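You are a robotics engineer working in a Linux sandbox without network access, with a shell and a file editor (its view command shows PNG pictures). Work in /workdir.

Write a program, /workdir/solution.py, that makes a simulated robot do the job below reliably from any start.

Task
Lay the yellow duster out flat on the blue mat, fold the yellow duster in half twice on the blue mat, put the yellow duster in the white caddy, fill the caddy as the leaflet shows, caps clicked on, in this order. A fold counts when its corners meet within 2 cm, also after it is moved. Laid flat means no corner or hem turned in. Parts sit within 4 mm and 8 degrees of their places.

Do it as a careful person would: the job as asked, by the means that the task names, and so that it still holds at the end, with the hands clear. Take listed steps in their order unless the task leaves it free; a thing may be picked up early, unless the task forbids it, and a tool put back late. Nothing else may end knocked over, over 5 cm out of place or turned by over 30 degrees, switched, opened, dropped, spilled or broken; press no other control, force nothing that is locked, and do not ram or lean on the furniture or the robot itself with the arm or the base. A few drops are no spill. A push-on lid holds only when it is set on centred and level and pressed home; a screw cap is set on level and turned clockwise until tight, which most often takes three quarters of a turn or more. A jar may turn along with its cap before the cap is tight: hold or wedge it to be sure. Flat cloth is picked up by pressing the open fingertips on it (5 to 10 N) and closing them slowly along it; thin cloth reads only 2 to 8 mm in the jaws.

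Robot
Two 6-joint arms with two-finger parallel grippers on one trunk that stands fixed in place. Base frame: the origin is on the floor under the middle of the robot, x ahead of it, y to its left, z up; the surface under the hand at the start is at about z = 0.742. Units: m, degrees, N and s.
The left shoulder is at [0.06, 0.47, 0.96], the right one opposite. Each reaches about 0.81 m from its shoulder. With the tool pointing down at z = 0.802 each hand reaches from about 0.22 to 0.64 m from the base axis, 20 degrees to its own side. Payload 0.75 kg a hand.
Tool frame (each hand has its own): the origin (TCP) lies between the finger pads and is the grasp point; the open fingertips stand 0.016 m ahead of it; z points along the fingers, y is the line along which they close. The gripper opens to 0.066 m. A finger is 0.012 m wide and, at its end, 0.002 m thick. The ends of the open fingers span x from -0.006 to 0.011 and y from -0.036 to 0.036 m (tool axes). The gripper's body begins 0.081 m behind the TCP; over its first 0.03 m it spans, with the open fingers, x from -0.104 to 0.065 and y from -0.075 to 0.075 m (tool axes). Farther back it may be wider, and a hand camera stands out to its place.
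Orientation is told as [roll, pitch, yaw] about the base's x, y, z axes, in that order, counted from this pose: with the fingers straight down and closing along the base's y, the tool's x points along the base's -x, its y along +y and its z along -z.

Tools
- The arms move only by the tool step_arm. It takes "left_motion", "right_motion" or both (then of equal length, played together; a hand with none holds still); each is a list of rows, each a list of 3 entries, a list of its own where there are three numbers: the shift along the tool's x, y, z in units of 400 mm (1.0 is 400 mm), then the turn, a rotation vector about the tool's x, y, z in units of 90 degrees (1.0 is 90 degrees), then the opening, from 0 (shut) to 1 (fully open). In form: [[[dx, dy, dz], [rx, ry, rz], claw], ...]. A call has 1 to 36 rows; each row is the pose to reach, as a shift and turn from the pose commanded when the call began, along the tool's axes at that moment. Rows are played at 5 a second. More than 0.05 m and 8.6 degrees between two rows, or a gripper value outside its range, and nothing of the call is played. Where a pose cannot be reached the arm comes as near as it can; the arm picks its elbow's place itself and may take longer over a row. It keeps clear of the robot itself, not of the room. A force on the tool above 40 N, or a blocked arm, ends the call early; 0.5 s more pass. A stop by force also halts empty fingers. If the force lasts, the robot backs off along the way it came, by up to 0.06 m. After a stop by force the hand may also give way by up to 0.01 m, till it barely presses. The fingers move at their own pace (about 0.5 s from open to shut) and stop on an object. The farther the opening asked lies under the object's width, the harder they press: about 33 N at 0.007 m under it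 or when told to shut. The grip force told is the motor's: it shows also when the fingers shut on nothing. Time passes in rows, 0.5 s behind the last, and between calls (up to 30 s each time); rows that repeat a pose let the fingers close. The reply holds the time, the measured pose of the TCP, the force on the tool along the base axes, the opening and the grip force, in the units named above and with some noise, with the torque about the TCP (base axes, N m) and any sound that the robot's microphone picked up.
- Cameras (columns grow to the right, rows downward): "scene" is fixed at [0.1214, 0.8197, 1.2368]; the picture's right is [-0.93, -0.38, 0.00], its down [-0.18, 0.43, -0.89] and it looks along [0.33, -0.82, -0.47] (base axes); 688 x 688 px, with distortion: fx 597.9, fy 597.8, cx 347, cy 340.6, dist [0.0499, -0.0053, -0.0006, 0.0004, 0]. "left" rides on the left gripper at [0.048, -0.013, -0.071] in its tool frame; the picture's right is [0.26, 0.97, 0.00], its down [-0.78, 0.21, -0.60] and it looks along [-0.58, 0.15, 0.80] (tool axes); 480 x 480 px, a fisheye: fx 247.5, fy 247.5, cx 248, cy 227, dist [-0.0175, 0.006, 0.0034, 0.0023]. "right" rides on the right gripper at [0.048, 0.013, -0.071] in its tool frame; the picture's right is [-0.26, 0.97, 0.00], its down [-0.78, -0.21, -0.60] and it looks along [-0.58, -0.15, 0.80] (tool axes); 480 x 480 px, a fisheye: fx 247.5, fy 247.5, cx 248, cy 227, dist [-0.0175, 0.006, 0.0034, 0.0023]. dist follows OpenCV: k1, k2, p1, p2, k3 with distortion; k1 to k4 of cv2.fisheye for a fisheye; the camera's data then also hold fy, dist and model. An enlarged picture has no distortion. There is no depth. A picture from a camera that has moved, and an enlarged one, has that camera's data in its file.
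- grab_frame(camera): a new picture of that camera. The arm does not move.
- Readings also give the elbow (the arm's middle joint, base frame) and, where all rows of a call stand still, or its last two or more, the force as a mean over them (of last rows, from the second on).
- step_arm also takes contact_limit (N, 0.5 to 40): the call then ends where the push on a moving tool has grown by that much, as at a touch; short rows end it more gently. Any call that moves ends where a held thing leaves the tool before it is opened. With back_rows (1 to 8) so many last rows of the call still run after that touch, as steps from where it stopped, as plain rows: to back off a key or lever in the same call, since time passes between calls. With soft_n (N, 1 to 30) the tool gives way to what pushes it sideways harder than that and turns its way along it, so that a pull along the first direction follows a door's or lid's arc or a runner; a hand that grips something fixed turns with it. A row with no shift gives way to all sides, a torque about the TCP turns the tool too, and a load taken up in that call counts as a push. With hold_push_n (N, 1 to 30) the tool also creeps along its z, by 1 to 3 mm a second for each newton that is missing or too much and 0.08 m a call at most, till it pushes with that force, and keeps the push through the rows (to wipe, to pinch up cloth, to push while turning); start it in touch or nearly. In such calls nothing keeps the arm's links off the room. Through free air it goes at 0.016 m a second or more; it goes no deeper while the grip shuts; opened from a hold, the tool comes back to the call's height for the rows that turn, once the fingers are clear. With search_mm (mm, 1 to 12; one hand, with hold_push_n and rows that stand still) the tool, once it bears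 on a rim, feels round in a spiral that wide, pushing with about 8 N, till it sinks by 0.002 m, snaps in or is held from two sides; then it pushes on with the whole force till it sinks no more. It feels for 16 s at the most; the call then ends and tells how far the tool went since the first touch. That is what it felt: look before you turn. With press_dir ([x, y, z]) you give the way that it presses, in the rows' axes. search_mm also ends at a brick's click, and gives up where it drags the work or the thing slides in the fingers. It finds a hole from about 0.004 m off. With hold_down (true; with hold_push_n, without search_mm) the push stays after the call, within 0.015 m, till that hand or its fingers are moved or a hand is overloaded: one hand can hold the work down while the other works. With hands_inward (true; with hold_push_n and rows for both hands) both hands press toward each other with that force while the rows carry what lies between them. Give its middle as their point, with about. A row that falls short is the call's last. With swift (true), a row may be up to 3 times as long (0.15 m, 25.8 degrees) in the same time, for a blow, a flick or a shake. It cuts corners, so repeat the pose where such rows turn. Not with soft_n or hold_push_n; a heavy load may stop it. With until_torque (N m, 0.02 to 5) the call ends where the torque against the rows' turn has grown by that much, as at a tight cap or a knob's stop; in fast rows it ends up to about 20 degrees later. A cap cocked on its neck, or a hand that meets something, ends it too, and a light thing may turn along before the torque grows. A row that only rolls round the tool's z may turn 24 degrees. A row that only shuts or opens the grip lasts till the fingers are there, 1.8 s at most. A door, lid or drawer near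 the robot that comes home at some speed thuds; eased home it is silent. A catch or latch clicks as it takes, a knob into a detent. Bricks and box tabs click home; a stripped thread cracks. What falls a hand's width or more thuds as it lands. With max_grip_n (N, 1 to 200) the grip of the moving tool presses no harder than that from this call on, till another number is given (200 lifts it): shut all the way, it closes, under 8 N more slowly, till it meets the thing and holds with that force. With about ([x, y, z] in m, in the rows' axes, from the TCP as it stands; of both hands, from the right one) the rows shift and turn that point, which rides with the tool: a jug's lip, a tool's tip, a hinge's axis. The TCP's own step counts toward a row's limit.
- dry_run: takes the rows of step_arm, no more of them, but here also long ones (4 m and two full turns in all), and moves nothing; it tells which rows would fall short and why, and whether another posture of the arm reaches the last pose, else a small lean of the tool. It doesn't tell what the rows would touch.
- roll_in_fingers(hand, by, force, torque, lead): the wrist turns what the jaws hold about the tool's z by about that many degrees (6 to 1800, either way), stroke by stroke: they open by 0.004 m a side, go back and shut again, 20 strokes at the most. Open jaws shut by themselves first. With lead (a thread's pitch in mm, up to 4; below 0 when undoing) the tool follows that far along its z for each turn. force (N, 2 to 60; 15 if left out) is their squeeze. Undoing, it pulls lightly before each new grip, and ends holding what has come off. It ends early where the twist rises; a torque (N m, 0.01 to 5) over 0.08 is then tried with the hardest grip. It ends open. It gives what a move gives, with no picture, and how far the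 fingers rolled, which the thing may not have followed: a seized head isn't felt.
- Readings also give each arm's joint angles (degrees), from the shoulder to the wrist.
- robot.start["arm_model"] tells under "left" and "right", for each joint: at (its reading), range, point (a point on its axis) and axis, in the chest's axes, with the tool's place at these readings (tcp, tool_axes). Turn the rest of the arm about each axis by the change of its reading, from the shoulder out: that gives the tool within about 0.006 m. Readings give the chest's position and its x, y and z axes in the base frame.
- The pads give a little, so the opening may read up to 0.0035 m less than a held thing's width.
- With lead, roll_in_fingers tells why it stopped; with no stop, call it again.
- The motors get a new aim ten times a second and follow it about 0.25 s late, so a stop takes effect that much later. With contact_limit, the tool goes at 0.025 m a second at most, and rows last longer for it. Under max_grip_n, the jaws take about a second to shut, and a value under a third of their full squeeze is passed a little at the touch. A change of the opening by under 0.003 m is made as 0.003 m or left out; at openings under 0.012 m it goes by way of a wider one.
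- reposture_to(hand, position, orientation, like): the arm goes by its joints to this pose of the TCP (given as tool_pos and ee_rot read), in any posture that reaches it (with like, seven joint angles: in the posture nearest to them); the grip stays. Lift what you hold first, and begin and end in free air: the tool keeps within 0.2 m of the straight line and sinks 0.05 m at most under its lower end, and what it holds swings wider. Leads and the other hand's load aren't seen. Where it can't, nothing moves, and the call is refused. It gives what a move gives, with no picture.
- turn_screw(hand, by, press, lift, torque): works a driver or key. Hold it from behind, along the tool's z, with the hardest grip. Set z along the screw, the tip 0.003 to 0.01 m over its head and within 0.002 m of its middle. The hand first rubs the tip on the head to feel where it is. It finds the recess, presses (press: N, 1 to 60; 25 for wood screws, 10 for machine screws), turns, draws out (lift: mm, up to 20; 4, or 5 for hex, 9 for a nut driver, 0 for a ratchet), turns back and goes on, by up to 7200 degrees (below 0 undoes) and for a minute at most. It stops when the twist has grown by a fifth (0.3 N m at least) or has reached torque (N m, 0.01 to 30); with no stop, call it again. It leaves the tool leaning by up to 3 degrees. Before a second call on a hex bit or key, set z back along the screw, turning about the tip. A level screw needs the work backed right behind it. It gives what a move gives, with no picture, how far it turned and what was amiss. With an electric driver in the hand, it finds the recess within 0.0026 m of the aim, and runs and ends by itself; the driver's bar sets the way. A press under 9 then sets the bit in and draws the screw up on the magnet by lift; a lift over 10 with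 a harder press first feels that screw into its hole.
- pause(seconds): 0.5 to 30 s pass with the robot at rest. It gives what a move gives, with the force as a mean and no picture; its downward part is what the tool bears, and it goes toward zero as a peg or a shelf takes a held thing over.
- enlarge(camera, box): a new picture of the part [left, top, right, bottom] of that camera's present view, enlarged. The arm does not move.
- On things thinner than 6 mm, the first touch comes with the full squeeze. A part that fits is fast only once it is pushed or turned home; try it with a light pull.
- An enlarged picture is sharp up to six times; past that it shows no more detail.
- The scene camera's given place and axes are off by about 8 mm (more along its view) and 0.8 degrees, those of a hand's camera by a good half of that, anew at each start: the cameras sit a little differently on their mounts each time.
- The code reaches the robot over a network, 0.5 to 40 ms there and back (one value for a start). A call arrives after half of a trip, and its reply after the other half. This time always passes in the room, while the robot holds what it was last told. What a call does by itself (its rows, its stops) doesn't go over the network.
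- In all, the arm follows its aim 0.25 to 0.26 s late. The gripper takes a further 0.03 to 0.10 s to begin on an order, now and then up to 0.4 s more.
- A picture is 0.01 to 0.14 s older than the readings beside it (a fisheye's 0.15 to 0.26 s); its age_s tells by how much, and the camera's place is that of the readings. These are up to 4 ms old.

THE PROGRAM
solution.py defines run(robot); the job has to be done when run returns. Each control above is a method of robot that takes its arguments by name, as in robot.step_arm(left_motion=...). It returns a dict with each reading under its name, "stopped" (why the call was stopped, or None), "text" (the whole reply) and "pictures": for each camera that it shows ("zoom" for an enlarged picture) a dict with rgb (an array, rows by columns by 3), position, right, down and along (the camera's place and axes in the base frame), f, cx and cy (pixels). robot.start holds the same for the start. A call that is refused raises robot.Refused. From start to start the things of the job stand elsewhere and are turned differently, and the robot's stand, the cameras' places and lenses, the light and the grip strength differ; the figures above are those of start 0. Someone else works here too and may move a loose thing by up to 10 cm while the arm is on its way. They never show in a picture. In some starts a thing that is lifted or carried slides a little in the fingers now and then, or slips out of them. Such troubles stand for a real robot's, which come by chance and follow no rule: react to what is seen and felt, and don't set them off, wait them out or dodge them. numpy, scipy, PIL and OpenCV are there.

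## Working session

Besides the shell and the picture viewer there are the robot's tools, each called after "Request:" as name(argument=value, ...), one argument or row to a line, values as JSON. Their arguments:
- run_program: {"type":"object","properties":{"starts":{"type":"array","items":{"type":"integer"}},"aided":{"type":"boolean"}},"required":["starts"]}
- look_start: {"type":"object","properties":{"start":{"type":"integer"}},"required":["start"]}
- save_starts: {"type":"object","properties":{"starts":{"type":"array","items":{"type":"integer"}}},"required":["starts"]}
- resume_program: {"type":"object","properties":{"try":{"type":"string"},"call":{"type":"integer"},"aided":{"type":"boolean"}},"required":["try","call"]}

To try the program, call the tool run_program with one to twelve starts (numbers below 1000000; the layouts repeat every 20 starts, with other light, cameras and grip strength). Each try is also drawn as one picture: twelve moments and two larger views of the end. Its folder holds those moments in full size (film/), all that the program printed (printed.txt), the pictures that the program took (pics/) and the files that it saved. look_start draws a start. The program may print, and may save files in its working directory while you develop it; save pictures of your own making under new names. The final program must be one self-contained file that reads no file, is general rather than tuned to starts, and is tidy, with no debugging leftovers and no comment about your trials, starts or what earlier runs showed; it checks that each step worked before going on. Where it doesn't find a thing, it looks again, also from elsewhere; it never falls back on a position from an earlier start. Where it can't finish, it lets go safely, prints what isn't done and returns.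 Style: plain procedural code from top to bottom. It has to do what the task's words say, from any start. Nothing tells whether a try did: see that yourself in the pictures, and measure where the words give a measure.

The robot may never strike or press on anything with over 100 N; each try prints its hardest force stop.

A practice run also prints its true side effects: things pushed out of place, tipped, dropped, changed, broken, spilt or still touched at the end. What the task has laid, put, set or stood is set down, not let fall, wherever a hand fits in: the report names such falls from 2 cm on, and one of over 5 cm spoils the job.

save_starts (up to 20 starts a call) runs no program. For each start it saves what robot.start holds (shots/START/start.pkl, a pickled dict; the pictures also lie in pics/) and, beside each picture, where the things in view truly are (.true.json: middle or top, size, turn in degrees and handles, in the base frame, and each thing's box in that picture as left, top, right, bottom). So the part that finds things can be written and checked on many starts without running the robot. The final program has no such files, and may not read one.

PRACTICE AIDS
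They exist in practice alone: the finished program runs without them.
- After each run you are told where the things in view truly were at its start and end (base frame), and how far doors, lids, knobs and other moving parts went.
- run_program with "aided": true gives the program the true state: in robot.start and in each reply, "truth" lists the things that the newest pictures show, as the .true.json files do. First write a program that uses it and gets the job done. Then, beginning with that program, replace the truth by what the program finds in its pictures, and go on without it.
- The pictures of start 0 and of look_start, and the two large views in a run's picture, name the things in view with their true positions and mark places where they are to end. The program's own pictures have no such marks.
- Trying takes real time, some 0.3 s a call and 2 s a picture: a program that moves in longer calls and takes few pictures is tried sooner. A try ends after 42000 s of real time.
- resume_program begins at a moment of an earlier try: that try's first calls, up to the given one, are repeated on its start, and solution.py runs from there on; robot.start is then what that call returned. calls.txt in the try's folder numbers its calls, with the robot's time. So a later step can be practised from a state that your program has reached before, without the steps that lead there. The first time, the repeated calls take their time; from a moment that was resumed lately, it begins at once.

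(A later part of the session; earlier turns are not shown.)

```bash
cd /workdir; cat src/d_camera.py src/e_calib.py src/f_clear.py
```

```text
# ---------------------------------------------------------------- cameras


def camera_axes(picture):
    u, _, v = np.linalg.svd(np.array([picture["right"], picture["down"], picture["along"]]).T)
    return u @ v


def place_view(view):
    """Give a view the true place and axes of its camera."""
    name = view["camera"]
    if name == "scene":
        view["p"] = view["position"] + S["scene_fix"][:3]
        view["R"] = rotvec(S["scene_fix"][3:]) @ camera_axes(view)
    else:
        view["tool"] = forward(name, view["q"] + S["offset"][name])[:2]
        p, R = mount_pose(name, S["mount"][name])
        view["p"], view["R"] = view["tool"][0] + view["tool"][1] @ p, view["tool"][1] @ R
    return view


def mount_pose(hand, fix):
    p, R = S["mount_read"][hand]
    return p + fix[:3], rotvec(fix[3:]) @ R


def look(camera, around=None):
    """A new picture with its camera's true pose; with points given, the part that shows them, enlarged."""
    side = size = S["lens"][camera]["rgb"].shape[0]
    if around is not None:
        pixels = np.clip(project(place_view(dict(S["lens"][camera], camera=camera, q=S["joints"].get(camera))), around), 0, size)
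        side = np.clip(np.ptp(pixels, axis=0).max(), size / 6, size)
    if side < 0.75 * size:
        corner = np.clip((pixels.min(0) + pixels.max(0) - side) / 2, 0, size - side)
        picture = S["robot"].enlarge(camera=camera, box=[int(b) for b in np.r_[corner, corner + side]])["pictures"]["zoom"]
    else:
        picture = S["robot"].grab_frame(camera=camera)["pictures"][camera]
    view = dict(picture, camera=camera, hands=[(*pose(hand), width(hand)) for hand in HANDS])
    if camera != "scene":
        p, R = S["mount_read"][camera]
        tool_axes = camera_axes(view) @ R.T
        view["q"] = inverse(camera, view["position"] - tool_axes @ p, tool_axes, S["joints"][camera])
    return place_view(view)


def camera_rays(view, pixels):
    """Unit rays in the camera's own axes."""
    d = (np.asarray(pixels, float).reshape(-1, 2) - [view["cx"], view["cy"]]) / [view["f"], view.get("fy", view["f"])]
    if view.get("model") == "fisheye":
        k, r = view["dist"], np.maximum(norm(d), 1e-9)
        t = r
        for _ in range(8):
            t = r / (1 + t ** 2 * (k[0] + t ** 2 * (k[1] + t ** 2 * (k[2] + t ** 2 * k[3]))))
        return np.c_[d * (np.sin(t) / r)[:, None], np.cos(t)]
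    if "dist" in view and len(d):
        d = cv2.undistortPoints(d[:, None], np.eye(3), np.asarray(view["dist"], float))[:, 0]
    return unit(np.c_[d, np.ones(len(d))])


def camera_pixels(view, X):
    """Pixels of points given in the camera's own axes."""
    if view.get("model") == "fisheye":
        k, r = view["dist"], np.maximum(np.hypot(X[..., 0], X[..., 1]), 1e-9)
        t = np.minimum(np.arctan2(r, X[..., 2]), 1.5)
        s = t * (1 + t ** 2 * (k[0] + t ** 2 * (k[1] + t ** 2 * (k[2] + t ** 2 * k[3])))) / r
        x, y = X[..., 0] * s, X[..., 1] * s
    else:
        depth = np.maximum(X[..., 2], 1e-3)
        x, y = np.clip(X[..., 0] / depth, -2, 2), np.clip(X[..., 1] / depth, -2, 2)
        if "dist" in view:
            k, r2 = view["dist"], x * x + y * y
            s = 1 + r2 * (k[0] + r2 * (k[1] + r2 * k[4]))
            x, y = x * s + 2 * k[2] * x * y + k[3] * (r2 + 2 * x * x), y * s + k[2] * (r2 + 2 * y * y) + 2 * k[3] * x * y
    return np.stack([x * view["f"] + view["cx"], y * view.get("fy", view["f"]) + view["cy"]], -1)


def project(view, points):
    return camera_pixels(view, (np.asarray(points, float) - view["p"]) @ view["R"])


def rays(view, pixels):
    return camera_rays(view, pixels) @ view["R"].T


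def on_plane(view, pixels, z):
    d = rays(view, pixels)
    return view["p"] + d * ((z - view["p"][2]) / np.minimum(d[:, 2], -1e-3))[:, None]


def sample(image, pixels, outside=0):
    """Values of an image at an (n, m, 2) array of pixels."""
    pixels = pixels.astype(np.float32)
    return cv2.remap(image, pixels[..., 0], pixels[..., 1], cv2.INTER_LINEAR, borderValue=(outside,) * 3)


def hsv(view):
    """Hue in degrees, saturation from 0 to 1 and value, with the table white-balanced to grey 160."""
    if "hsv" not in view:
        rgb = cv2.GaussianBlur(view["rgb"].astype(np.float32), (0, 0), 0.8) * np.float32(S["gain"].get(view["camera"], 1))
        view["hsv"] = cv2.split(cv2.cvtColor(rgb, cv2.COLOR_RGB2HSV))
    return view["hsv"]


def finger_mask(view):
    """Where a picture shows fingers."""
    mask = np.zeros(view["rgb"].shape[:2], np.uint8)
    for tool in view["hands"]:
        for finger in np.split(finger_points(*tool), 2):
            if (((finger - view["p"]) @ view["R"])[:, 2] > 0.01).all():
                cv2.fillConvexPoly(mask, cv2.convexHull(np.clip(project(view, finger), -2000, 2000).astype(np.int32)), 1)
    return mask > 0


def disc(radius):
    return cv2.getStructuringElement(cv2.MORPH_ELLIPSE, (2 * radius + 1, 2 * radius + 1))


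def tidy(mask, radius=1):
    return cv2.morphologyEx(mask.astype(np.uint8), cv2.MORPH_OPEN, disc(radius)) > 0


def grow(mask, radius):
    return cv2.dilate(mask.astype(np.uint8), disc(radius)) > 0


def mat_mask(view):
    h, s, v = hsv(view)
    return tidy((h > 196) & (h < 244) & (s > 0.27) & (v > 45))


def balance_white(views):
    """Take each camera's colour cast from the grey table round the mat."""
    greys = {}
    for view in views:
        mat, (h, s, v) = mat_mask(view), hsv(view)
        if mat.sum() > 1000:
            ring = grow(mat, 8) & ~grow(mat, 3) & (s < 0.25) & (v > np.median(v[mat]))
            greys.setdefault(view["camera"], []).append(view["rgb"][ring])
    for camera, pixels in greys.items():
        if len(np.vstack(pixels)) > 200:
            S["gain"][camera] = 160 / np.median(np.vstack(pixels), axis=0)
    for view in views:
        del view["hsv"]


# ---------------------------------------------------------------- calibration on the mat's edges and the fingers

FINGER_EDGES = np.array([[[7.53, 2.14, 16.08], [11.29, 23.25, -14.0]],      # outline of a finger, from its pad (mm)
                         [[7.53, 1.21, 16.08], [-3.01, 1.21, 16.08]],
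                         [[-3.01, 1.21, 16.08], [-17.84, 5.47, -24.0]]]) / 1000

# Offset from the mat's middle (outward to the hand's own side), height, heading off the arm's line, tilt, twist.
CALIBRATION_POSES = [(-0.13, 0.14, 1.05, 0, 5, 0), (-0.05, 0.16, 0.98, -15, 15, -50), (-0.06, 0.13, 0.91, 15, 25, -10),
                     (-0.14, 0.13, 0.92, 0, 0, 45), (-0.12, 0.20, 1.02, -20, 20, 85), (-0.16, 0.15, 1.06, 20, -12, 20),
                     (-0.10, 0.13, 0.95, 10, 35, 30)]


def mat_border(view):
    """Sub-pixel points of the mat's outline: those against the table, and those against something dark."""
    mask = mat_mask(view)
    outlines = [c[:, 0] for c in cv2.findContours(mask.astype(np.uint8), cv2.RETR_EXTERNAL, cv2.CHAIN_APPROX_NONE)[0] if cv2.contourArea(c) > 600]
    if not outlines:
        return np.zeros((0, 2)), np.zeros((0, 2))
    points = np.vstack(outlines)[::2]
    gy, gx = np.gradient(cv2.GaussianBlur(mask.astype(np.float32), (0, 0), 2.5))
    outward = -unit(np.c_[gx[points[:, 1], points[:, 0]], gy[points[:, 1], points[:, 0]]])
    steps = np.arange(-4, 4.6, 0.5)
    profile = sample(view["rgb"].astype(np.float32), points[:, None] + outward[:, None] * steps[:, None])
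    inner, outer = profile[:, :2].mean(1), profile[:, -2:].mean(1)
    found = []
    for channel, keep in ((0, (outer[:, 0] > inner[:, 0] + 35) & (np.ptp(outer, axis=1) < 0.25 * outer.max(1))),
                          (2, outer[:, 2] < 0.6 * inner[:, 2])):
        share = np.clip((profile[keep, :, channel] - inner[keep, channel, None]) / (outer - inner)[keep, channel, None], 0, 1)
        found.append(points[keep] + outward[keep] * (steps[-1] + 0.25 - share.sum(1) * 0.5)[:, None])
    return found


def mat_corners(mat, inset=0.0):
    signs = np.array([[-1, -1], [1, -1], [1, 1], [-1, 1]])
    return np.c_[mat[:2] + (signs * (MAT_HALF - inset)) @ turn_z(mat[2])[:2, :2].T, np.full(4, MAT_Z)]


def off_segments(directions, starts, ends):
    """Signed angle from each ray to the nearest of some segments, all as seen from the origin."""
    a, b = unit(starts), unit(ends)
    n = unit(np.cross(a, b))
    across = directions @ n.T
    beyond = np.maximum(0, np.maximum(-directions @ np.cross(n, a).T, directions @ np.cross(n, b).T))
    gap = np.hypot(across, beyond)
    pick = np.arange(len(gap)), gap.argmin(1)
    return gap[pick] * np.sign(across[pick])


def off_mat(view, mat):
    corners = mat_corners(mat) - view["p"]
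    return off_segments(view["border"] @ view["R"].T, corners, np.roll(corners, -1, 0)) * 250


def finger_edges(opening):
    edges = FINGER_EDGES + [0, opening / 2, 0]
    return np.concatenate([edges, edges * [1, -1, 1]])


def off_fingers(hand, directions):
    p, R = mount_pose(hand, S["mount"][hand])
    edges = finger_edges(JAW) - p
    return off_segments(directions @ R.T, edges[:, 0], edges[:, 1]) * 250


def thin_out(points, most):
    return points[::int(np.ceil(max(len(points), 1) / most))]


def find_mat(views):
    """The mat's middle and turn, roughly, from cameras that are not calibrated yet."""
    blue = np.vstack([on_plane(v, thin_out(np.argwhere(mat_mask(v))[:, ::-1], 3000), MAT_Z) for v in views])
    blue = blue[(blue[:, 0] > 0.15) & (blue[:, 0] < 0.95) & (np.abs(blue[:, 1]) < 0.5)]
    if len(blue) < 300:
        return None
    return np.r_[np.percentile(blue[:, :2], [2, 98], axis=0).mean(0), 0.0]


def fit_calibration(views):
    """Fit joint offsets, camera mounts and the mat's place. Returns the share of the mat's edge points that fit."""
    fingers = {hand: [np.zeros((0, 3))] for hand in HANDS}
    for view in views:
        table_side, dark_side = mat_border(view)
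        view["border"] = camera_rays(view, thin_out(table_side, 90))
        if view["camera"] in HANDS:
            seen = camera_rays(view, dark_side)
            p, R = S["mount_read"][view["camera"]]
            tips = unit(np.array([[0.003, JAW / 2, 0.016], [0.003, -JAW / 2, 0.016]]) - p) @ R
            fingers[view["camera"]].append(seen[(seen @ tips.T).max(1) > np.cos(0.27)])
    fingers = {hand: thin_out(np.vstack(f), 150) for hand, f in fingers.items()}
    arm_spread = [0.02] * 6 + [0.005] * 3 + [0.006] * 3
    spread = np.array(arm_spread * 2 + [0.007] * 3 + [0.01] * 3 + [0.05, 0.05, 1.0])
    guess = np.r_[np.zeros(30), S["mat"]]

    def apply(x):
        x = guess + x * spread
        for i, hand in enumerate(HANDS):
            S["offset"][hand], S["mount"][hand] = x[12 * i:12 * i + 6], x[12 * i + 6:12 * i + 12]
        S["scene_fix"], S["mat"] = x[24:30], x[30:]
        return np.concatenate([off_mat(place_view(v), S["mat"]) for v in views])

    def errors(x, scale, finger_weight):
        e = np.concatenate([apply(x)] + [finger_weight * off_fingers(h, fingers[h]) for h in HANDS])
        return np.r_[np.sign(e) * scale * np.sqrt(np.log1p((e / scale) ** 2)), x * max(1.5, scale)]

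    x = np.zeros(33)
    for scale, finger_weight in ((12, 0), (3, 0.3), (1.5, 0.7), (1, 1)):
        x = least_squares(errors, x, args=(scale, finger_weight), max_nfev=8, ftol=1e-4).x
    return np.mean(np.abs(apply(x)) < 1.5)


def rest_pose(hand):
    p = np.array([0.33, 0.40 * SIDE[hand], 1.05])
    return p, facing(bearing(hand, p)), JAW


def calibrate():
    """Learn how the arms and the cameras differ from what they report, and where the mat lies. Returns the pictures."""
    lifted = {h: [(at_height(pose(h)[0], max(pose(h)[0][2], 1.0)), None, JAW)] for h in HANDS}
    middle = np.array([0.5, 0.0, 0.0])
    for hand in HANDS:
        find_track(hand)
    views = []
    for attempt in range(3):
        for i, (dx, dy, z, swing, tilt, twist) in enumerate(CALIBRATION_POSES):
            goals = {}
            for hand in HANDS:
                p = np.array([middle[0] + dx - 0.02 * attempt, middle[1] + SIDE[hand] * dy, z])
                R = facing(bearing(hand, p) + SIDE[hand] * swing, tilt, SIDE[hand] * twist)
                while not reachable(hand, p, R, 0.02):
                    p = p - 0.01 * at_height(direction(bearing(hand, p)), 0)
                goals[hand] = lifted.pop(hand, []) + [(p, R, JAW)]
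            move(goals, hold=1)
            views += [look(hand) for hand in HANDS]
            if i == 0:
                views.append(look("scene"))
                found = find_mat(views)
                middle = middle if found is None else found
        S["mat"] = find_mat(views)
        if S["mat"] is not None and fit_calibration(views) > 0.75:
            for hand in HANDS:
                p, R, opening = S["aim"][hand]
                S["aim"][hand] = (*forward(hand, inverse(hand, p, R) + S["offset"][hand])[:2], opening)
            balance_white(views)
            return views
    raise GiveUp("the blue mat was not found")




# ---------------------------------------------------------------- keeping clear

# The parts are round. Their shapes as (height, radius), and their colours with the heights between which these show (mm).
SHAPES = {"bottle": [(0, 15.7), (20, 15.7), (60, 15.7), (74, 15.7), (75, 15), (75, 10), (88, 10), (92, 7), (92, 6), (101, 6)],
          "tube": [(0, 12.7), (22, 12.7), (58, 12.7), (71, 12.7), (72, 12), (72, 9.6), (78.5, 9.6), (82, 8.3)],
          "brush": [(0, 8.6), (25, 8.6), (45, 8.6), (45, 7.5), (56, 7.5), (76, 10.7), (86, 7)],
          "blower": [(0, 20.7), (25, 20.7), (25, 15), (38, 20.8), (48, 21.9), (56, 21.3), (70, 17), (78, 11), (83, 4.5), (115, 1.7)],
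          "bottle cap": [(0, 13.3), (29.4, 13.3), (30, 12.7)],
          "tube cap": [(0, 13.3), (14.6, 13.3), (15.2, 12.7)]}
COLOURS = {"bottle": ("teal", (0, 20), (60, 75)), "tube": ("orange", (0, 22), (58, 82)), "brush": ("red", (0, 45)),
           "blower": ("red", (25, 83)), "bottle cap": ("teal", (0, 30)), "tube cap": ("orange", (0, 16))}
PARTS = {name: (max(r for _, r in shape) / 1000, shape[-1][0] / 1000) for name, shape in SHAPES.items()}      # radius and height


def part_balls(name, place):
    radius, height = PARTS[name]
    return np.array([[*(place[0] + z * place[1]), radius + 0.002] for z in np.arange(height - 0.6 * radius, 0, -radius)])


def fixed_balls():
    """Balls along the edge of the robot's own platform, and over the face of the leaflet behind the mat."""
    x, y = S["mat"][0] + MAT_HALF[0], S["mat"][1]
    return np.array([[0.13, across, 0.80, 0.045] for across in np.arange(-0.6, 0.61, 0.04)]
                    + [[x + 0.045 + 0.55 * z, y + across, TABLE_Z + z, 0.025] for across in np.arange(-0.16, 0.161, 0.04) for z in np.arange(0, 0.2, 0.035)])


def obstacles():
    """Balls that fill out what is fixed, the parts and the caddy's walls."""
    balls = [fixed_balls()] + [part_balls(name, place) for name, place in S["parts"].items()]
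    if "caddy" in S:
        rim = caddy_point([[-0.102, 0.102], [0.165, 0.102], [0.165, -0.102], [-0.102, -0.102], [-0.102, 0.102]])
        balls.append([[p[0], p[1], 0.759, 0.012] for a, b in zip(rim, rim[1:]) for p in np.linspace(a, b, 16)])
    return np.vstack(balls)


def caddy_point(local):
    """From the caddy's own plan, whose origin is the middle of the tray, to the base frame."""
    return S["caddy"][:2] + np.asarray(local, float) @ turn_z(S["caddy"][2])[:2, :2].T


def room_gap(goal):
    return gap(hand_balls(*goal), obstacles())


def way_gap(ways):
    """The least gap between the two arms as they follow equally long lists of waypoints from where they are."""
    ways = {hand: [S["aim"][hand]] + ways.get(hand, []) for hand in HANDS}
    legs = max(len(way) for way in ways.values()) - 1
    ways = {hand: way + [way[-1]] * (legs + 1 - len(way)) for hand, way in ways.items()}
    return min(arms_gap(*[blend(ways[hand][i], ways[hand][i + 1], t) for hand in HANDS])
               for i in range(legs) for t in (0.2, 0.4, 0.6, 0.8, 1.0))


def raised(goal, by):
    return goal[0] + by * UP, goal[1], goal[2]


def pulled_in(hand, p, R, margin=0.01):
    """The nearest point to p, toward the shoulder, that the hand reaches with these axes."""
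    for _ in range(60):
        if norm(p - 0.2 * R[:, 2] - S["shoulder"][hand]) < ARM_SPAN - margin:
            break
        p = p - 0.005 * at_height(direction(bearing(hand, p)), 0)
    return p


def glide(hand, start, end):
    """Waypoints from one pose to another along which the joints move evenly, so that the wrist never straightens and flips."""
    a, b = inverse(hand, *start[:2]), inverse(hand, *end[:2])
    points = []
    for t in (0.25, 0.5, 0.75):
        straight = blend(start, end, t)
        p, R = forward(hand, a + t * (b - a))[:2]
        points.append(straight if reachable(hand, *straight[:2]) else (at_height(p, max(p[2], straight[0][2])), R, straight[2]))
    return points + [end]


def travel(goals, hold=0):
    """Take hands to a pose, or a list of them, by way of a height that clears the table's things, and clear of each other."""
    def way(hand, back):
        rest = goals[hand] if isinstance(goals[hand], list) else [goals[hand]]
        points = []
        for p, R, opening in (S["aim"][hand], rest[0]):
            p = at_height(p, max(p[2], 0.895)) - back * at_height(direction(bearing(hand, p)), 0)
            while inverse(hand, p, R)[4] < np.radians(10) and p[2] < 1.1:
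                p = p + 0.01 * UP
            points.append((pulled_in(hand, p, R, 0), R, opening))
        return points[:1] + glide(hand, *points) + rest

    for attempt in range(2):
        for hand in S["adrift"] & set(goals):
            move({hand: way(hand, 0)[0]})
            find_track(hand)
        for back in (0.0, 0.06, 0.12, 0.18):
            ways = {hand: way(hand, back) for hand in goals}
            if way_gap(ways) > 0.012:
                break
        if not move(ways, hold=hold):
            return
```

```bash
cd /workdir; cat src/g_clothsee.py src/h_clothdo.py
```

```text
# ---------------------------------------------------------------- seeing the duster

SIDE_LENGTH = 0.313
CELL = 0.0015
PLAN = np.stack([*np.meshgrid(np.arange(0.15, 0.87, CELL), np.arange(-0.6, 0.68, CELL), indexing="ij")], -1)


def cloth_mask(view):
    h, s, v = hsv(view)
    sure = tidy((h > 40) & (h < 62) & (s > 0.5) & (v > 25), 2)
    return tidy((h > 38) & (h < 90) & (s > 0.25) & grow(sure, 8))


def bare_mask(view):
    """Where the mat, the table or the caddy is seen."""
    h, s, v = hsv(view)
    return ((h > 150) & (h < 250) & (s > 0.15) & (v > 50) & ((h > 196) | (s < 0.4))) | ((s < 0.3) & (v > 100))


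def footprint(views, heights):
    """The cells of the plan over which, at one of the heights, some camera sees the duster and none sees past it."""
    masks = [(cloth_mask(view), bare_mask(view)) for view in views]
    found = np.zeros(PLAN.shape[:2], bool)
    for z in heights:
        points = np.dstack([PLAN, np.full(PLAN.shape[:2], MAT_Z + z)])
        seen, past = np.zeros_like(found), np.zeros_like(found)
        for view, (cloth, bare) in zip(views, masks):
            pixels = project(view, points)
            seen |= sample(cloth.astype(np.float32), pixels) > 0.5
            past |= sample((bare & ~cloth).astype(np.float32), pixels) > 0.5
        found |= seen & ~past
    labels, count = ndimage.label(tidy(found, 2))
    sizes = np.bincount(labels.ravel())[1:]
    return ndimage.binary_fill_holes(labels == 1 + sizes.argmax()) if count and sizes.max() * CELL ** 2 > 0.004 else None


def outline_of(cells, spacing=0.002):
    """Evenly spaced points round a footprint, anticlockwise."""
    contour = max(cv2.findContours(cells.astype(np.uint8), cv2.RETR_EXTERNAL, cv2.CHAIN_APPROX_NONE)[0], key=len)[:, 0]
    points = ndimage.gaussian_filter1d(PLAN[contour[:, 1], contour[:, 0]], 1.0, axis=0, mode="wrap")
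    if cv2.contourArea(points.astype(np.float32), True) < 0:
        points = points[::-1]
    points = np.vstack([points, points[:1]])
    along = np.r_[0, np.cumsum(norm(np.diff(points, axis=0)))]
    marks = np.arange(0, along[-1], spacing)
    return np.c_[np.interp(marks, along, points[:, 0]), np.interp(marks, along, points[:, 1])]


def cross(a, b):
    return a[..., 0] * b[..., 1] - a[..., 1] * b[..., 0]


def inner_angles(outline, span):
    ahead, behind = np.roll(outline, -span, 0) - outline, np.roll(outline, span, 0) - outline
    return np.degrees(np.arctan2(cross(ahead, behind), (ahead * behind).sum(1))) % 360


def outline_tips(outline):
    """The outline's convex vertices: place, inward direction, angle and index."""
    angles = inner_angles(outline, 10)
    found = []
    for i in np.flatnonzero((angles < 150) & (angles == ndimage.minimum_filter1d(angles, 21, mode="wrap"))):
        ahead = np.roll(outline, -i, 0)
        behind = np.roll(ahead[::-1], 1, 0)
        a, b = unit(ahead[13] - ahead[3]), unit(behind[13] - behind[3])
        found.append(dict(at=outline[i], inward=unit(unit(ahead[18] - ahead[0]) + unit(behind[18] - behind[0])), index=i,
                          angle=np.degrees(np.arctan2(cross(a, b), a @ b))))
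    return found


def bulge(outline, a, b):
    """How far the outline strays from the straight line between two of its points, the shorter way round."""
    i, j = sorted(norm(outline - point).argmin() for point in (a, b))
    between = outline[i:j + 1] if j - i < len(outline) / 2 else np.vstack([outline[j:], outline[:i + 1]])
    return np.abs(cross(between - a, unit(b - a))).max()


def survey_pose(hand, centre, height=1.13):
    heading = bearing(hand, centre)
    out = min(0.46, norm(centre[:2] - S["shoulder"][hand][:2]) - 0.13)
    return at_height(S["shoulder"][hand][:2] + out * direction(heading), height), facing(heading, 8), JAW


def box_round(centre, half, top=MAT_Z):
    return np.array([[centre[0] + a * half, centre[1] + b * half, z] for a in (-1, 0, 1) for b in (-1, 0, 1) for z in (MAT_Z, top)])


def quad_of(outline):
    """The four corners of a roughly rectangular outline, anticlockwise, and those of the least rectangle round it."""
    box = cv2.boxPoints(cv2.minAreaRect((outline * 1000).astype(np.float32))).astype(float) / 1000
    box = box if cross(box[1] - box[0], box[2] - box[1]) > 0 else box[::-1]
    outward = unit(box - np.roll(box, 1, 0)) + unit(box - np.roll(box, -1, 0))
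    return np.array([sharpened(outline, i) for i in (outline @ outward.T).argmax(0)]), box


def sharpened(outline, index):
    """Where the two sides of a rounded vertex meet."""
    ahead = np.roll(outline, -index, 0)
    behind = np.roll(ahead[::-1], 1, 0)
    (p, a), (q, b) = [(side[5:12].mean(0), unit(side[14:22].mean(0) - side[5:12].mean(0))) for side in (ahead, behind)]
    shift = p + a * cross(q - p, b) / (cross(a, b) + 1e-9) - outline[index]
    return outline[index] + shift * min(1, 0.008 / norm(shift))


def describe_cloth(views, heights=(0.002, 0.012, 0.024)):
    cells = footprint(views, heights)
    if cells is None:
        return None
    outline = outline_of(cells)
    corners, box = quad_of(outline)
    return dict(views=views, outline=outline, tips=outline_tips(outline), centre=PLAN[cells].mean(0),
                share=cells.sum() * (CELL / SIDE_LENGTH) ** 2, corners=corners, box=box)


def survey(centre, half=0.25):
    """Look down on the duster from two places: with both hands, or with one where it lies to a side."""
    if abs(centre[1]) < 0.21:
        travel({hand: survey_pose(hand, centre) for hand in HANDS}, hold=1)
        return describe_cloth([look(hand, box_round(centre, half)) for hand in HANDS])
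    hand, views = "left" if centre[1] > 0 else "right", []
    for shift in ([0.06, 0.05], [0.0, -0.12]):
        R = facing(bearing(hand, centre), 8)
        p = pulled_in(hand, at_height(centre + np.multiply(shift, [1, SIDE[hand]]), 1.02), R)
        travel({hand: (p, R, JAW), OTHER[hand]: rest_pose(OTHER[hand])}, hold=1)
        views.append(look(hand, box_round(centre, 0.7 * half)))
    return describe_cloth(views)


def find_cloth(near, half=0.25):
    """Look for the duster about a place, and then all over the table."""
    for spot in [near] + list(S["mat"][:2] + np.array([[0, 0], [-0.1, 0.34], [-0.05, -0.34], [0.15, 0.3]])):
        cloth = survey(spot, half)
        if cloth is not None and np.abs(cloth["outline"] - spot).max() > 0.96 * half:
            cloth = survey(cloth["centre"], 0.28)
        if cloth is not None:
            return cloth
        half = 0.3
    raise GiveUp("the duster was not found")


def on_mat(points, margin=0.0):
    return (np.abs((points - S["mat"][:2]) @ turn_z(S["mat"][2])[:2, :2]) < MAT_HALF - margin).all()


def ground_at(xy):
    """The height of what a thing lies or stands on there."""
    if "caddy" in S and np.abs((xy[:2] - S["caddy"][:2]) @ turn_z(S["caddy"][2])[:2, :2]).max() < TRAY_HALF:
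        return FLOOR_Z
    return MAT_Z if on_mat(xy[:2]) else TABLE_Z


# ---------------------------------------------------------------- handling the duster

V = {}  #DBG
CLOTH_GRIP = 18


def tips_at(xy, z, R, opening):
    return tcp_for(at_height(xy, z), R), R, opening


def yaw_of(R):
    """The heading of a tool, apart from its lean."""
    axis = np.cross(R[:, 2], -UP)
    upright = rotvec(unit(axis) * np.arccos(np.clip(-R[2, 2], -1, 1))) @ R
    return angle_of(-upright[:, 0])


def pinch_options(hand, xy, ridge, opening, strict=1.0, wish=None):
    """Poses for a pinch at xy whose ridge runs about along a heading, as (cost, pose), the cheapest first.

    The fingers catch best when they lean."""
    options, room = [], obstacles()
    toward, ground = bearing(hand, xy), ground_at(xy)
    for off in np.r_[-90:270:15, -7.5, 7.5, 172.5, 187.5]:
        heading = toward + wrap(ridge + off - toward)
        least = least_tilt(hand, [at_height(xy, ground + 0.01), at_height(xy, ground + 0.06)], heading, margin=0.006)
        for tilt in [] if least is None else sorted({max(least, tilt) for tilt in (0, 12, 18, 24, 27, 30, 36, 42)}):
            goal = tips_at(xy, ground + 0.0055 * np.sin(np.radians(tilt)) - 0.001, facing(heading, tilt), opening)
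            clear = min(gap(fine_balls(*raised(goal, z)), room) for z in (0, 0.04))
            if clear > 0.002 and reachable(hand, *goal[:2]):
                cost = strict * (wrap(off, 180) / 25) ** 2 + ((tilt - 18) / (40 if tilt > 18 else 14)) ** 2 + 2 * max(0, 1 - clear / 0.025) ** 2
                options.append((cost + (wrap(heading - (toward if wish is None else wish)) / 90) ** 2, goal))
    return sorted(options, key=lambda option: option[0])


def corner_options(hand, at, inward, inset, opening, strict=1.0, wish=None):
    """The fingers straddle the corner and fold it along its bisector, from which it springs flat again."""
    return pinch_options(hand, at + inset * inward, angle_of(inward), opening, strict, wish)


def pair_poses(options):
    """The cheapest pair of a left and a right option that keeps the arms apart, as (cost, poses), or None."""
    balls = {hand: [arm_balls(hand, *goal) for _, goal in options[hand][:60]] for hand in HANDS}
    pairs = sorted((options["left"][i][0] + options["right"][j][0], i, j)
                   for i in range(len(balls["left"])) for j in range(len(balls["right"])))
    for cost, i, j in pairs:
        if gap(balls["left"][i], balls["right"][j]) > 0.016:
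            return cost, {"left": options["left"][i][1], "right": options["right"][j][1]}
    return None


def shifted(hands, shifts):
    return {hand: (S["aim"][hand][0] + at_height(shifts[hand], 0),) for hand in hands}


def press_down(goals, force):
    """From just above, bring the fingertips to bear. Tells whether that went without a stop."""
    settle(list(goals), 0.002, 1)
    return not move({hand: pressed(hand, goal, force) for hand, goal in goals.items()}, step=0.008)


def nip(goals, force, gives):
    """Press the fingertips down, slide them by what the pinch takes up of the cloth, and draw them together."""
    if press_down(goals, force):
        if gives:
            move(shifted(goals, gives), step=0.006)
        for _ in range(3):
            set_jaws({hand: 0.0 for hand in goals}, hold=1, max_grip_n=CLOTH_GRIP)
            if all(width(hand) < 0.0008 or S["reply"][hand + "_grip_force"] > 0.7 * CLOTH_GRIP for hand in goals):
                break
    dbg('nip', *[(h[0], round(np.degrees(np.arccos(-g[1][2, 2]))), round(yaw_of(g[1])), width(h), S['reply'][h + '_grip_force'], (miss(h) * 1000).round().tolist()) for h, g in goals.items()])  #DBG


def approach(goals):
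    """Take hands to just above their poses, and an idle hand out of the way."""
    ways = {hand: [raised(goal, 0.05), raised(goal, 0.02), raised(goal, 0.011)] for hand, goal in goals.items()}
    if all(norm(S["aim"][hand][0] - way[0][0]) < 0.025 and hand not in S["adrift"] for hand, way in ways.items()):
        move(ways)
    else:
        travel({hand: ways.get(hand, rest_pose(hand)) for hand in HANDS})


def pinch(goals, gives=None):
    """Pinch up the duster. Tells whether every hand has cloth; if not, all let go."""
    approach(goals)
    nip(goals, 6, gives)
    missed = {hand: goal for hand, goal in goals.items() if not has_cloth(hand)}
    if missed:
        move({hand: (goal[0] + 0.02 * UP,) for hand, goal in missed.items()}, step=0.02)
        set_jaws({hand: goal[2] for hand, goal in missed.items()})
        move({hand: raised(goal, 0.011) for hand, goal in missed.items()}, step=0.02)
        nip(missed, 10, gives)
    if all(has_cloth(hand) for hand in goals):
        move({hand: (at_height(S["aim"][hand][0], goal[0][2] + 0.025), goal[1]) for hand, goal in goals.items()}, step=0.02)
    if all(has_cloth(hand) for hand in goals):
        return True
    dbg('MISSED')  #DBG
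    let_go(goals)
    return False


def unpinch(goals, slides=None):
    """Press the held cloth down and spread the fingers on it, so that the ridge between them lies flat again."""
    shut = {hand: (*goal[:2], 0.0) for hand, goal in goals.items()}
    move({hand: raised(goal, 0.011) for hand, goal in shut.items()}, step=0.01)
    press_down(shut, V['unp'])
    set_jaws({hand: goal[2] for hand, goal in goals.items()}, rows=4, hold=1)
    if slides:
        move(shifted(goals, slides), step=0.006)
    move({hand: (S["aim"][hand][0] + 0.045 * UP,) for hand in goals}, step=0.02)


def stroke(goals, slides):
    """Slide the uppermost layer of the duster with the fingertips."""
    approach(goals)
    if press_down({hand: raised(goal, 0.002) for hand, goal in goals.items()}, 2.5):
        move(shifted(goals, slides), step=0.005)
    move({hand: (S["aim"][hand][0] + 0.04 * UP,) for hand in goals}, step=0.02)


def has_cloth(hand):
    return 0.0008 < width(hand) < 0.02


def let_go(hands, opening=0.045):
    """Open the fingers and lift them off."""
    set_jaws({h: opening for h in hands})
    move({h: (S["aim"][h][0] - 0.02 * S["aim"][h][1][:, 2] + 0.04 * UP,) for h in hands}, step=0.03)


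def holding(hand, xy, height, yaw, lean=10, swing=0.0):
    """A pose with the shut fingertips at xy, so high over the mat, leaning as nearly so far as the reach allows.

    It leans away from the shoulder, or with swing that much more toward the tool's own heading."""
    toward = bearing(hand, xy) + swing * wrap(yaw - bearing(hand, xy), 180)
    steepest = None
    for tilt in sorted(np.arange(0, 66, 2.5), key=lambda tilt: abs(tilt - lean)):
        goal = tips_at(xy, MAT_Z + height, facing(toward, tilt, np.clip(wrap(yaw - toward), -150, 150)), 0.0)
        body = hand_balls(goal[0], goal[1], 0.045)
        if steepest is None or (body[:, 2] - body[:, 3])[body[:, 3] > 0.02].min() > MAT_Z + 0.006:
            if reachable(hand, goal[0], goal[1], 0.008):
                return goal
            steepest = goal if steepest is None or goal[1][2, 2] > steepest[1][2, 2] else steepest
    if swing > 0:
        return holding(hand, xy, height, yaw, lean, swing - 0.25)
    if norm(xy - S["shoulder"][hand][:2]) < 0.5:
        steepest = tips_at(xy, MAT_Z + height, facing(toward, 0, np.clip(wrap(yaw - toward), -150, 150)), 0.0)
    p = pulled_in(hand, steepest[0], steepest[1], 0)
    if norm(p - steepest[0]) > 0.004: dbg('short', hand, np.round(xy, 3), round(height, 3), norm(p - steepest[0]).round(3))  #DBG
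    return p, steepest[1], 0.0


def carry(ways, step=0.04, **options):
    """Take the fingertips through waypoints (xy, height, yaw), leaning the hands apart as far as needed."""
    for lean, swing in ((10, 0), (20, 0), (30, 0), (30, 1), (35, 1), (40, 1), (40, 0.5), (45, 1)):
        poses = {hand: [holding(hand, *point, lean, swing) for point in way] for hand, way in ways.items()}
        if way_gap(poses) > 0.015:
            break
    if lean > 10: dbg('lean', lean, swing, way_gap(poses).round(3))  #DBG
    return move(poses, step=step, **options)


def grip_of(hand):
    """Where the fingertips are meant to be, and the tool's heading."""
    p, R, _ = S["aim"][hand]
    return (p + R @ TIP)[:2], yaw_of(R)


def line_ways(marks):
    """Waypoints for two hands that hold a line.

    A mark is the line's middle, height, heading (right to left) and length."""
    (left, left_yaw), (right, right_yaw) = grip_of("left"), grip_of("right")
    first = angle_of(left - right)
    return {hand: [(np.asarray(middle) + SIDE[hand] * span / 2 * direction(heading), height, yaw + wrap(heading - first))
                   for middle, height, heading, span in marks] for hand, yaw in zip(HANDS, (left_yaw, right_yaw))}


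def hang_up(middle, height, heading, slack=0.0, **options):
    """Lift the held line, turn it and take it to a place."""
    left, right = grip_of("left")[0], grip_of("right")[0]
    start, first = (left + right) / 2, angle_of(left - right)
    return carry(line_ways([(start + t * (middle - start), h * height, first + t * wrap(heading - first), norm(left - right) - slack)
                            for t, h in ((0, 0.4), (0.15, 0.75), (0.4, 1), (0.7, 1), (1, 1))]), **options)


def held_span():
    return norm(grip_of("left")[0] - grip_of("right")[0])


def work_centre():
    """Where the middle of the flat duster is to lie: on the mat, in reach of both hands, and away from the parts."""
    slack = MAT_HALF - SIDE_LENGTH / 2 - 0.02
    return S["mat"][:2] + np.clip([0.45 - S["mat"][0], -0.015 - 0.4 * max(0.0, S["mat"][:2].sum() - 0.6)], -slack, slack)


def drag_out(hand):
    """Let the duster hang from one hand, then draw it down along the mat's diagonal."""
    side, centre = SIDE[hand], work_centre()
    start = np.array([max(centre[0] - 0.15, S["mat"][0] - 0.18), centre[1] - side * 0.14])
    for reach in np.arange(0.16, 0.0, -0.02):
        end = centre + [0.15, side * reach]
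        if room_gap(holding(hand, end, 0.02, bearing(hand, end))) > 0.04:
            break
    here, yaw = grip_of(hand)
    other = {OTHER[hand]: [rest_pose(OTHER[hand])] * 3}
    move({hand: [holding(hand, here, h, yaw + t * wrap(bearing(hand, here) - yaw), 35 * t) for h, t in ((0.15, 0.2), (0.3, 0.6), (0.5, 1))], **other})
    if has_cloth(hand):
        move({hand: holding(hand, start, 0.44, bearing(hand, start), 35)}, hold=2)
        points = [(start + t * (end - start), h) for t, h in ((0.4, 0.24), (0.85, 0.05), (1, 0.022))]
        carry({hand: [(xy, h, bearing(hand, xy)) for xy, h in points]})
    held = has_cloth(hand)
    let_go([hand])
    return held


def stretch(most):
    """Draw the hands apart till the duster is taut between them. Returns their distance then."""
    def apart(by, **options):
        return move({h: (S["aim"][h][0] + [0, SIDE[h] * by / 2, 0],) for h in HANDS}, **options)

    apart(0.016, step=0.004)
    if most > held_span() and apart(most - held_span(), step=0.005, contact_limit=5):
        dbg('taut', round(held_span(), 3))  #DBG
        for hand in HANDS:
            find_track(hand)
        return held_span() - 0.006
    return held_span()


def lay_down(start, end, height, heading, span, hold=0):
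    """Draw the hanging duster down from start to end, with the held line clear of what stands about."""
    room = obstacles()
    for slack, aside in [(slack, aside) for slack in np.arange(0, max(0.001, span - 0.29), 0.02) for aside in (0, 0.012, -0.012, 0.024, -0.024)]:
        ways = line_ways([(start + t * (end - start + [0, aside]), max(0.022, h * height), heading, span - min(1, 1.3 * t) * slack)
                          for t, h in ((0.05, 0.88), (0.45, 0.46), (0.86, 0.11), (1, 0))])
        if span < 0.3 or min(gap(fine_balls(*holding(hand, *point)[:2], 0.045), room) for hand in HANDS for point in ways[hand][1:]) > 0.012:
            break
    carry(ways, step=0.035, hold=hold)
    dbg('laid', round(slack + abs(aside), 3), *[(width(h), (miss(h) * 1000).round().tolist()) for h in HANDS])  #DBG


def still_held():
    """Tells whether both hands still have the duster. If only one has, that one lays it down."""
    holders = [hand for hand in HANDS if has_cloth(hand)]
    if len(holders) < 2:
        dbg('LOST', holders)  #DBG
        let_go([hand for hand in HANDS if hand not in holders])
    if len(holders) == 1:
        drag_out(holders[0])
    return len(holders) == 2
```

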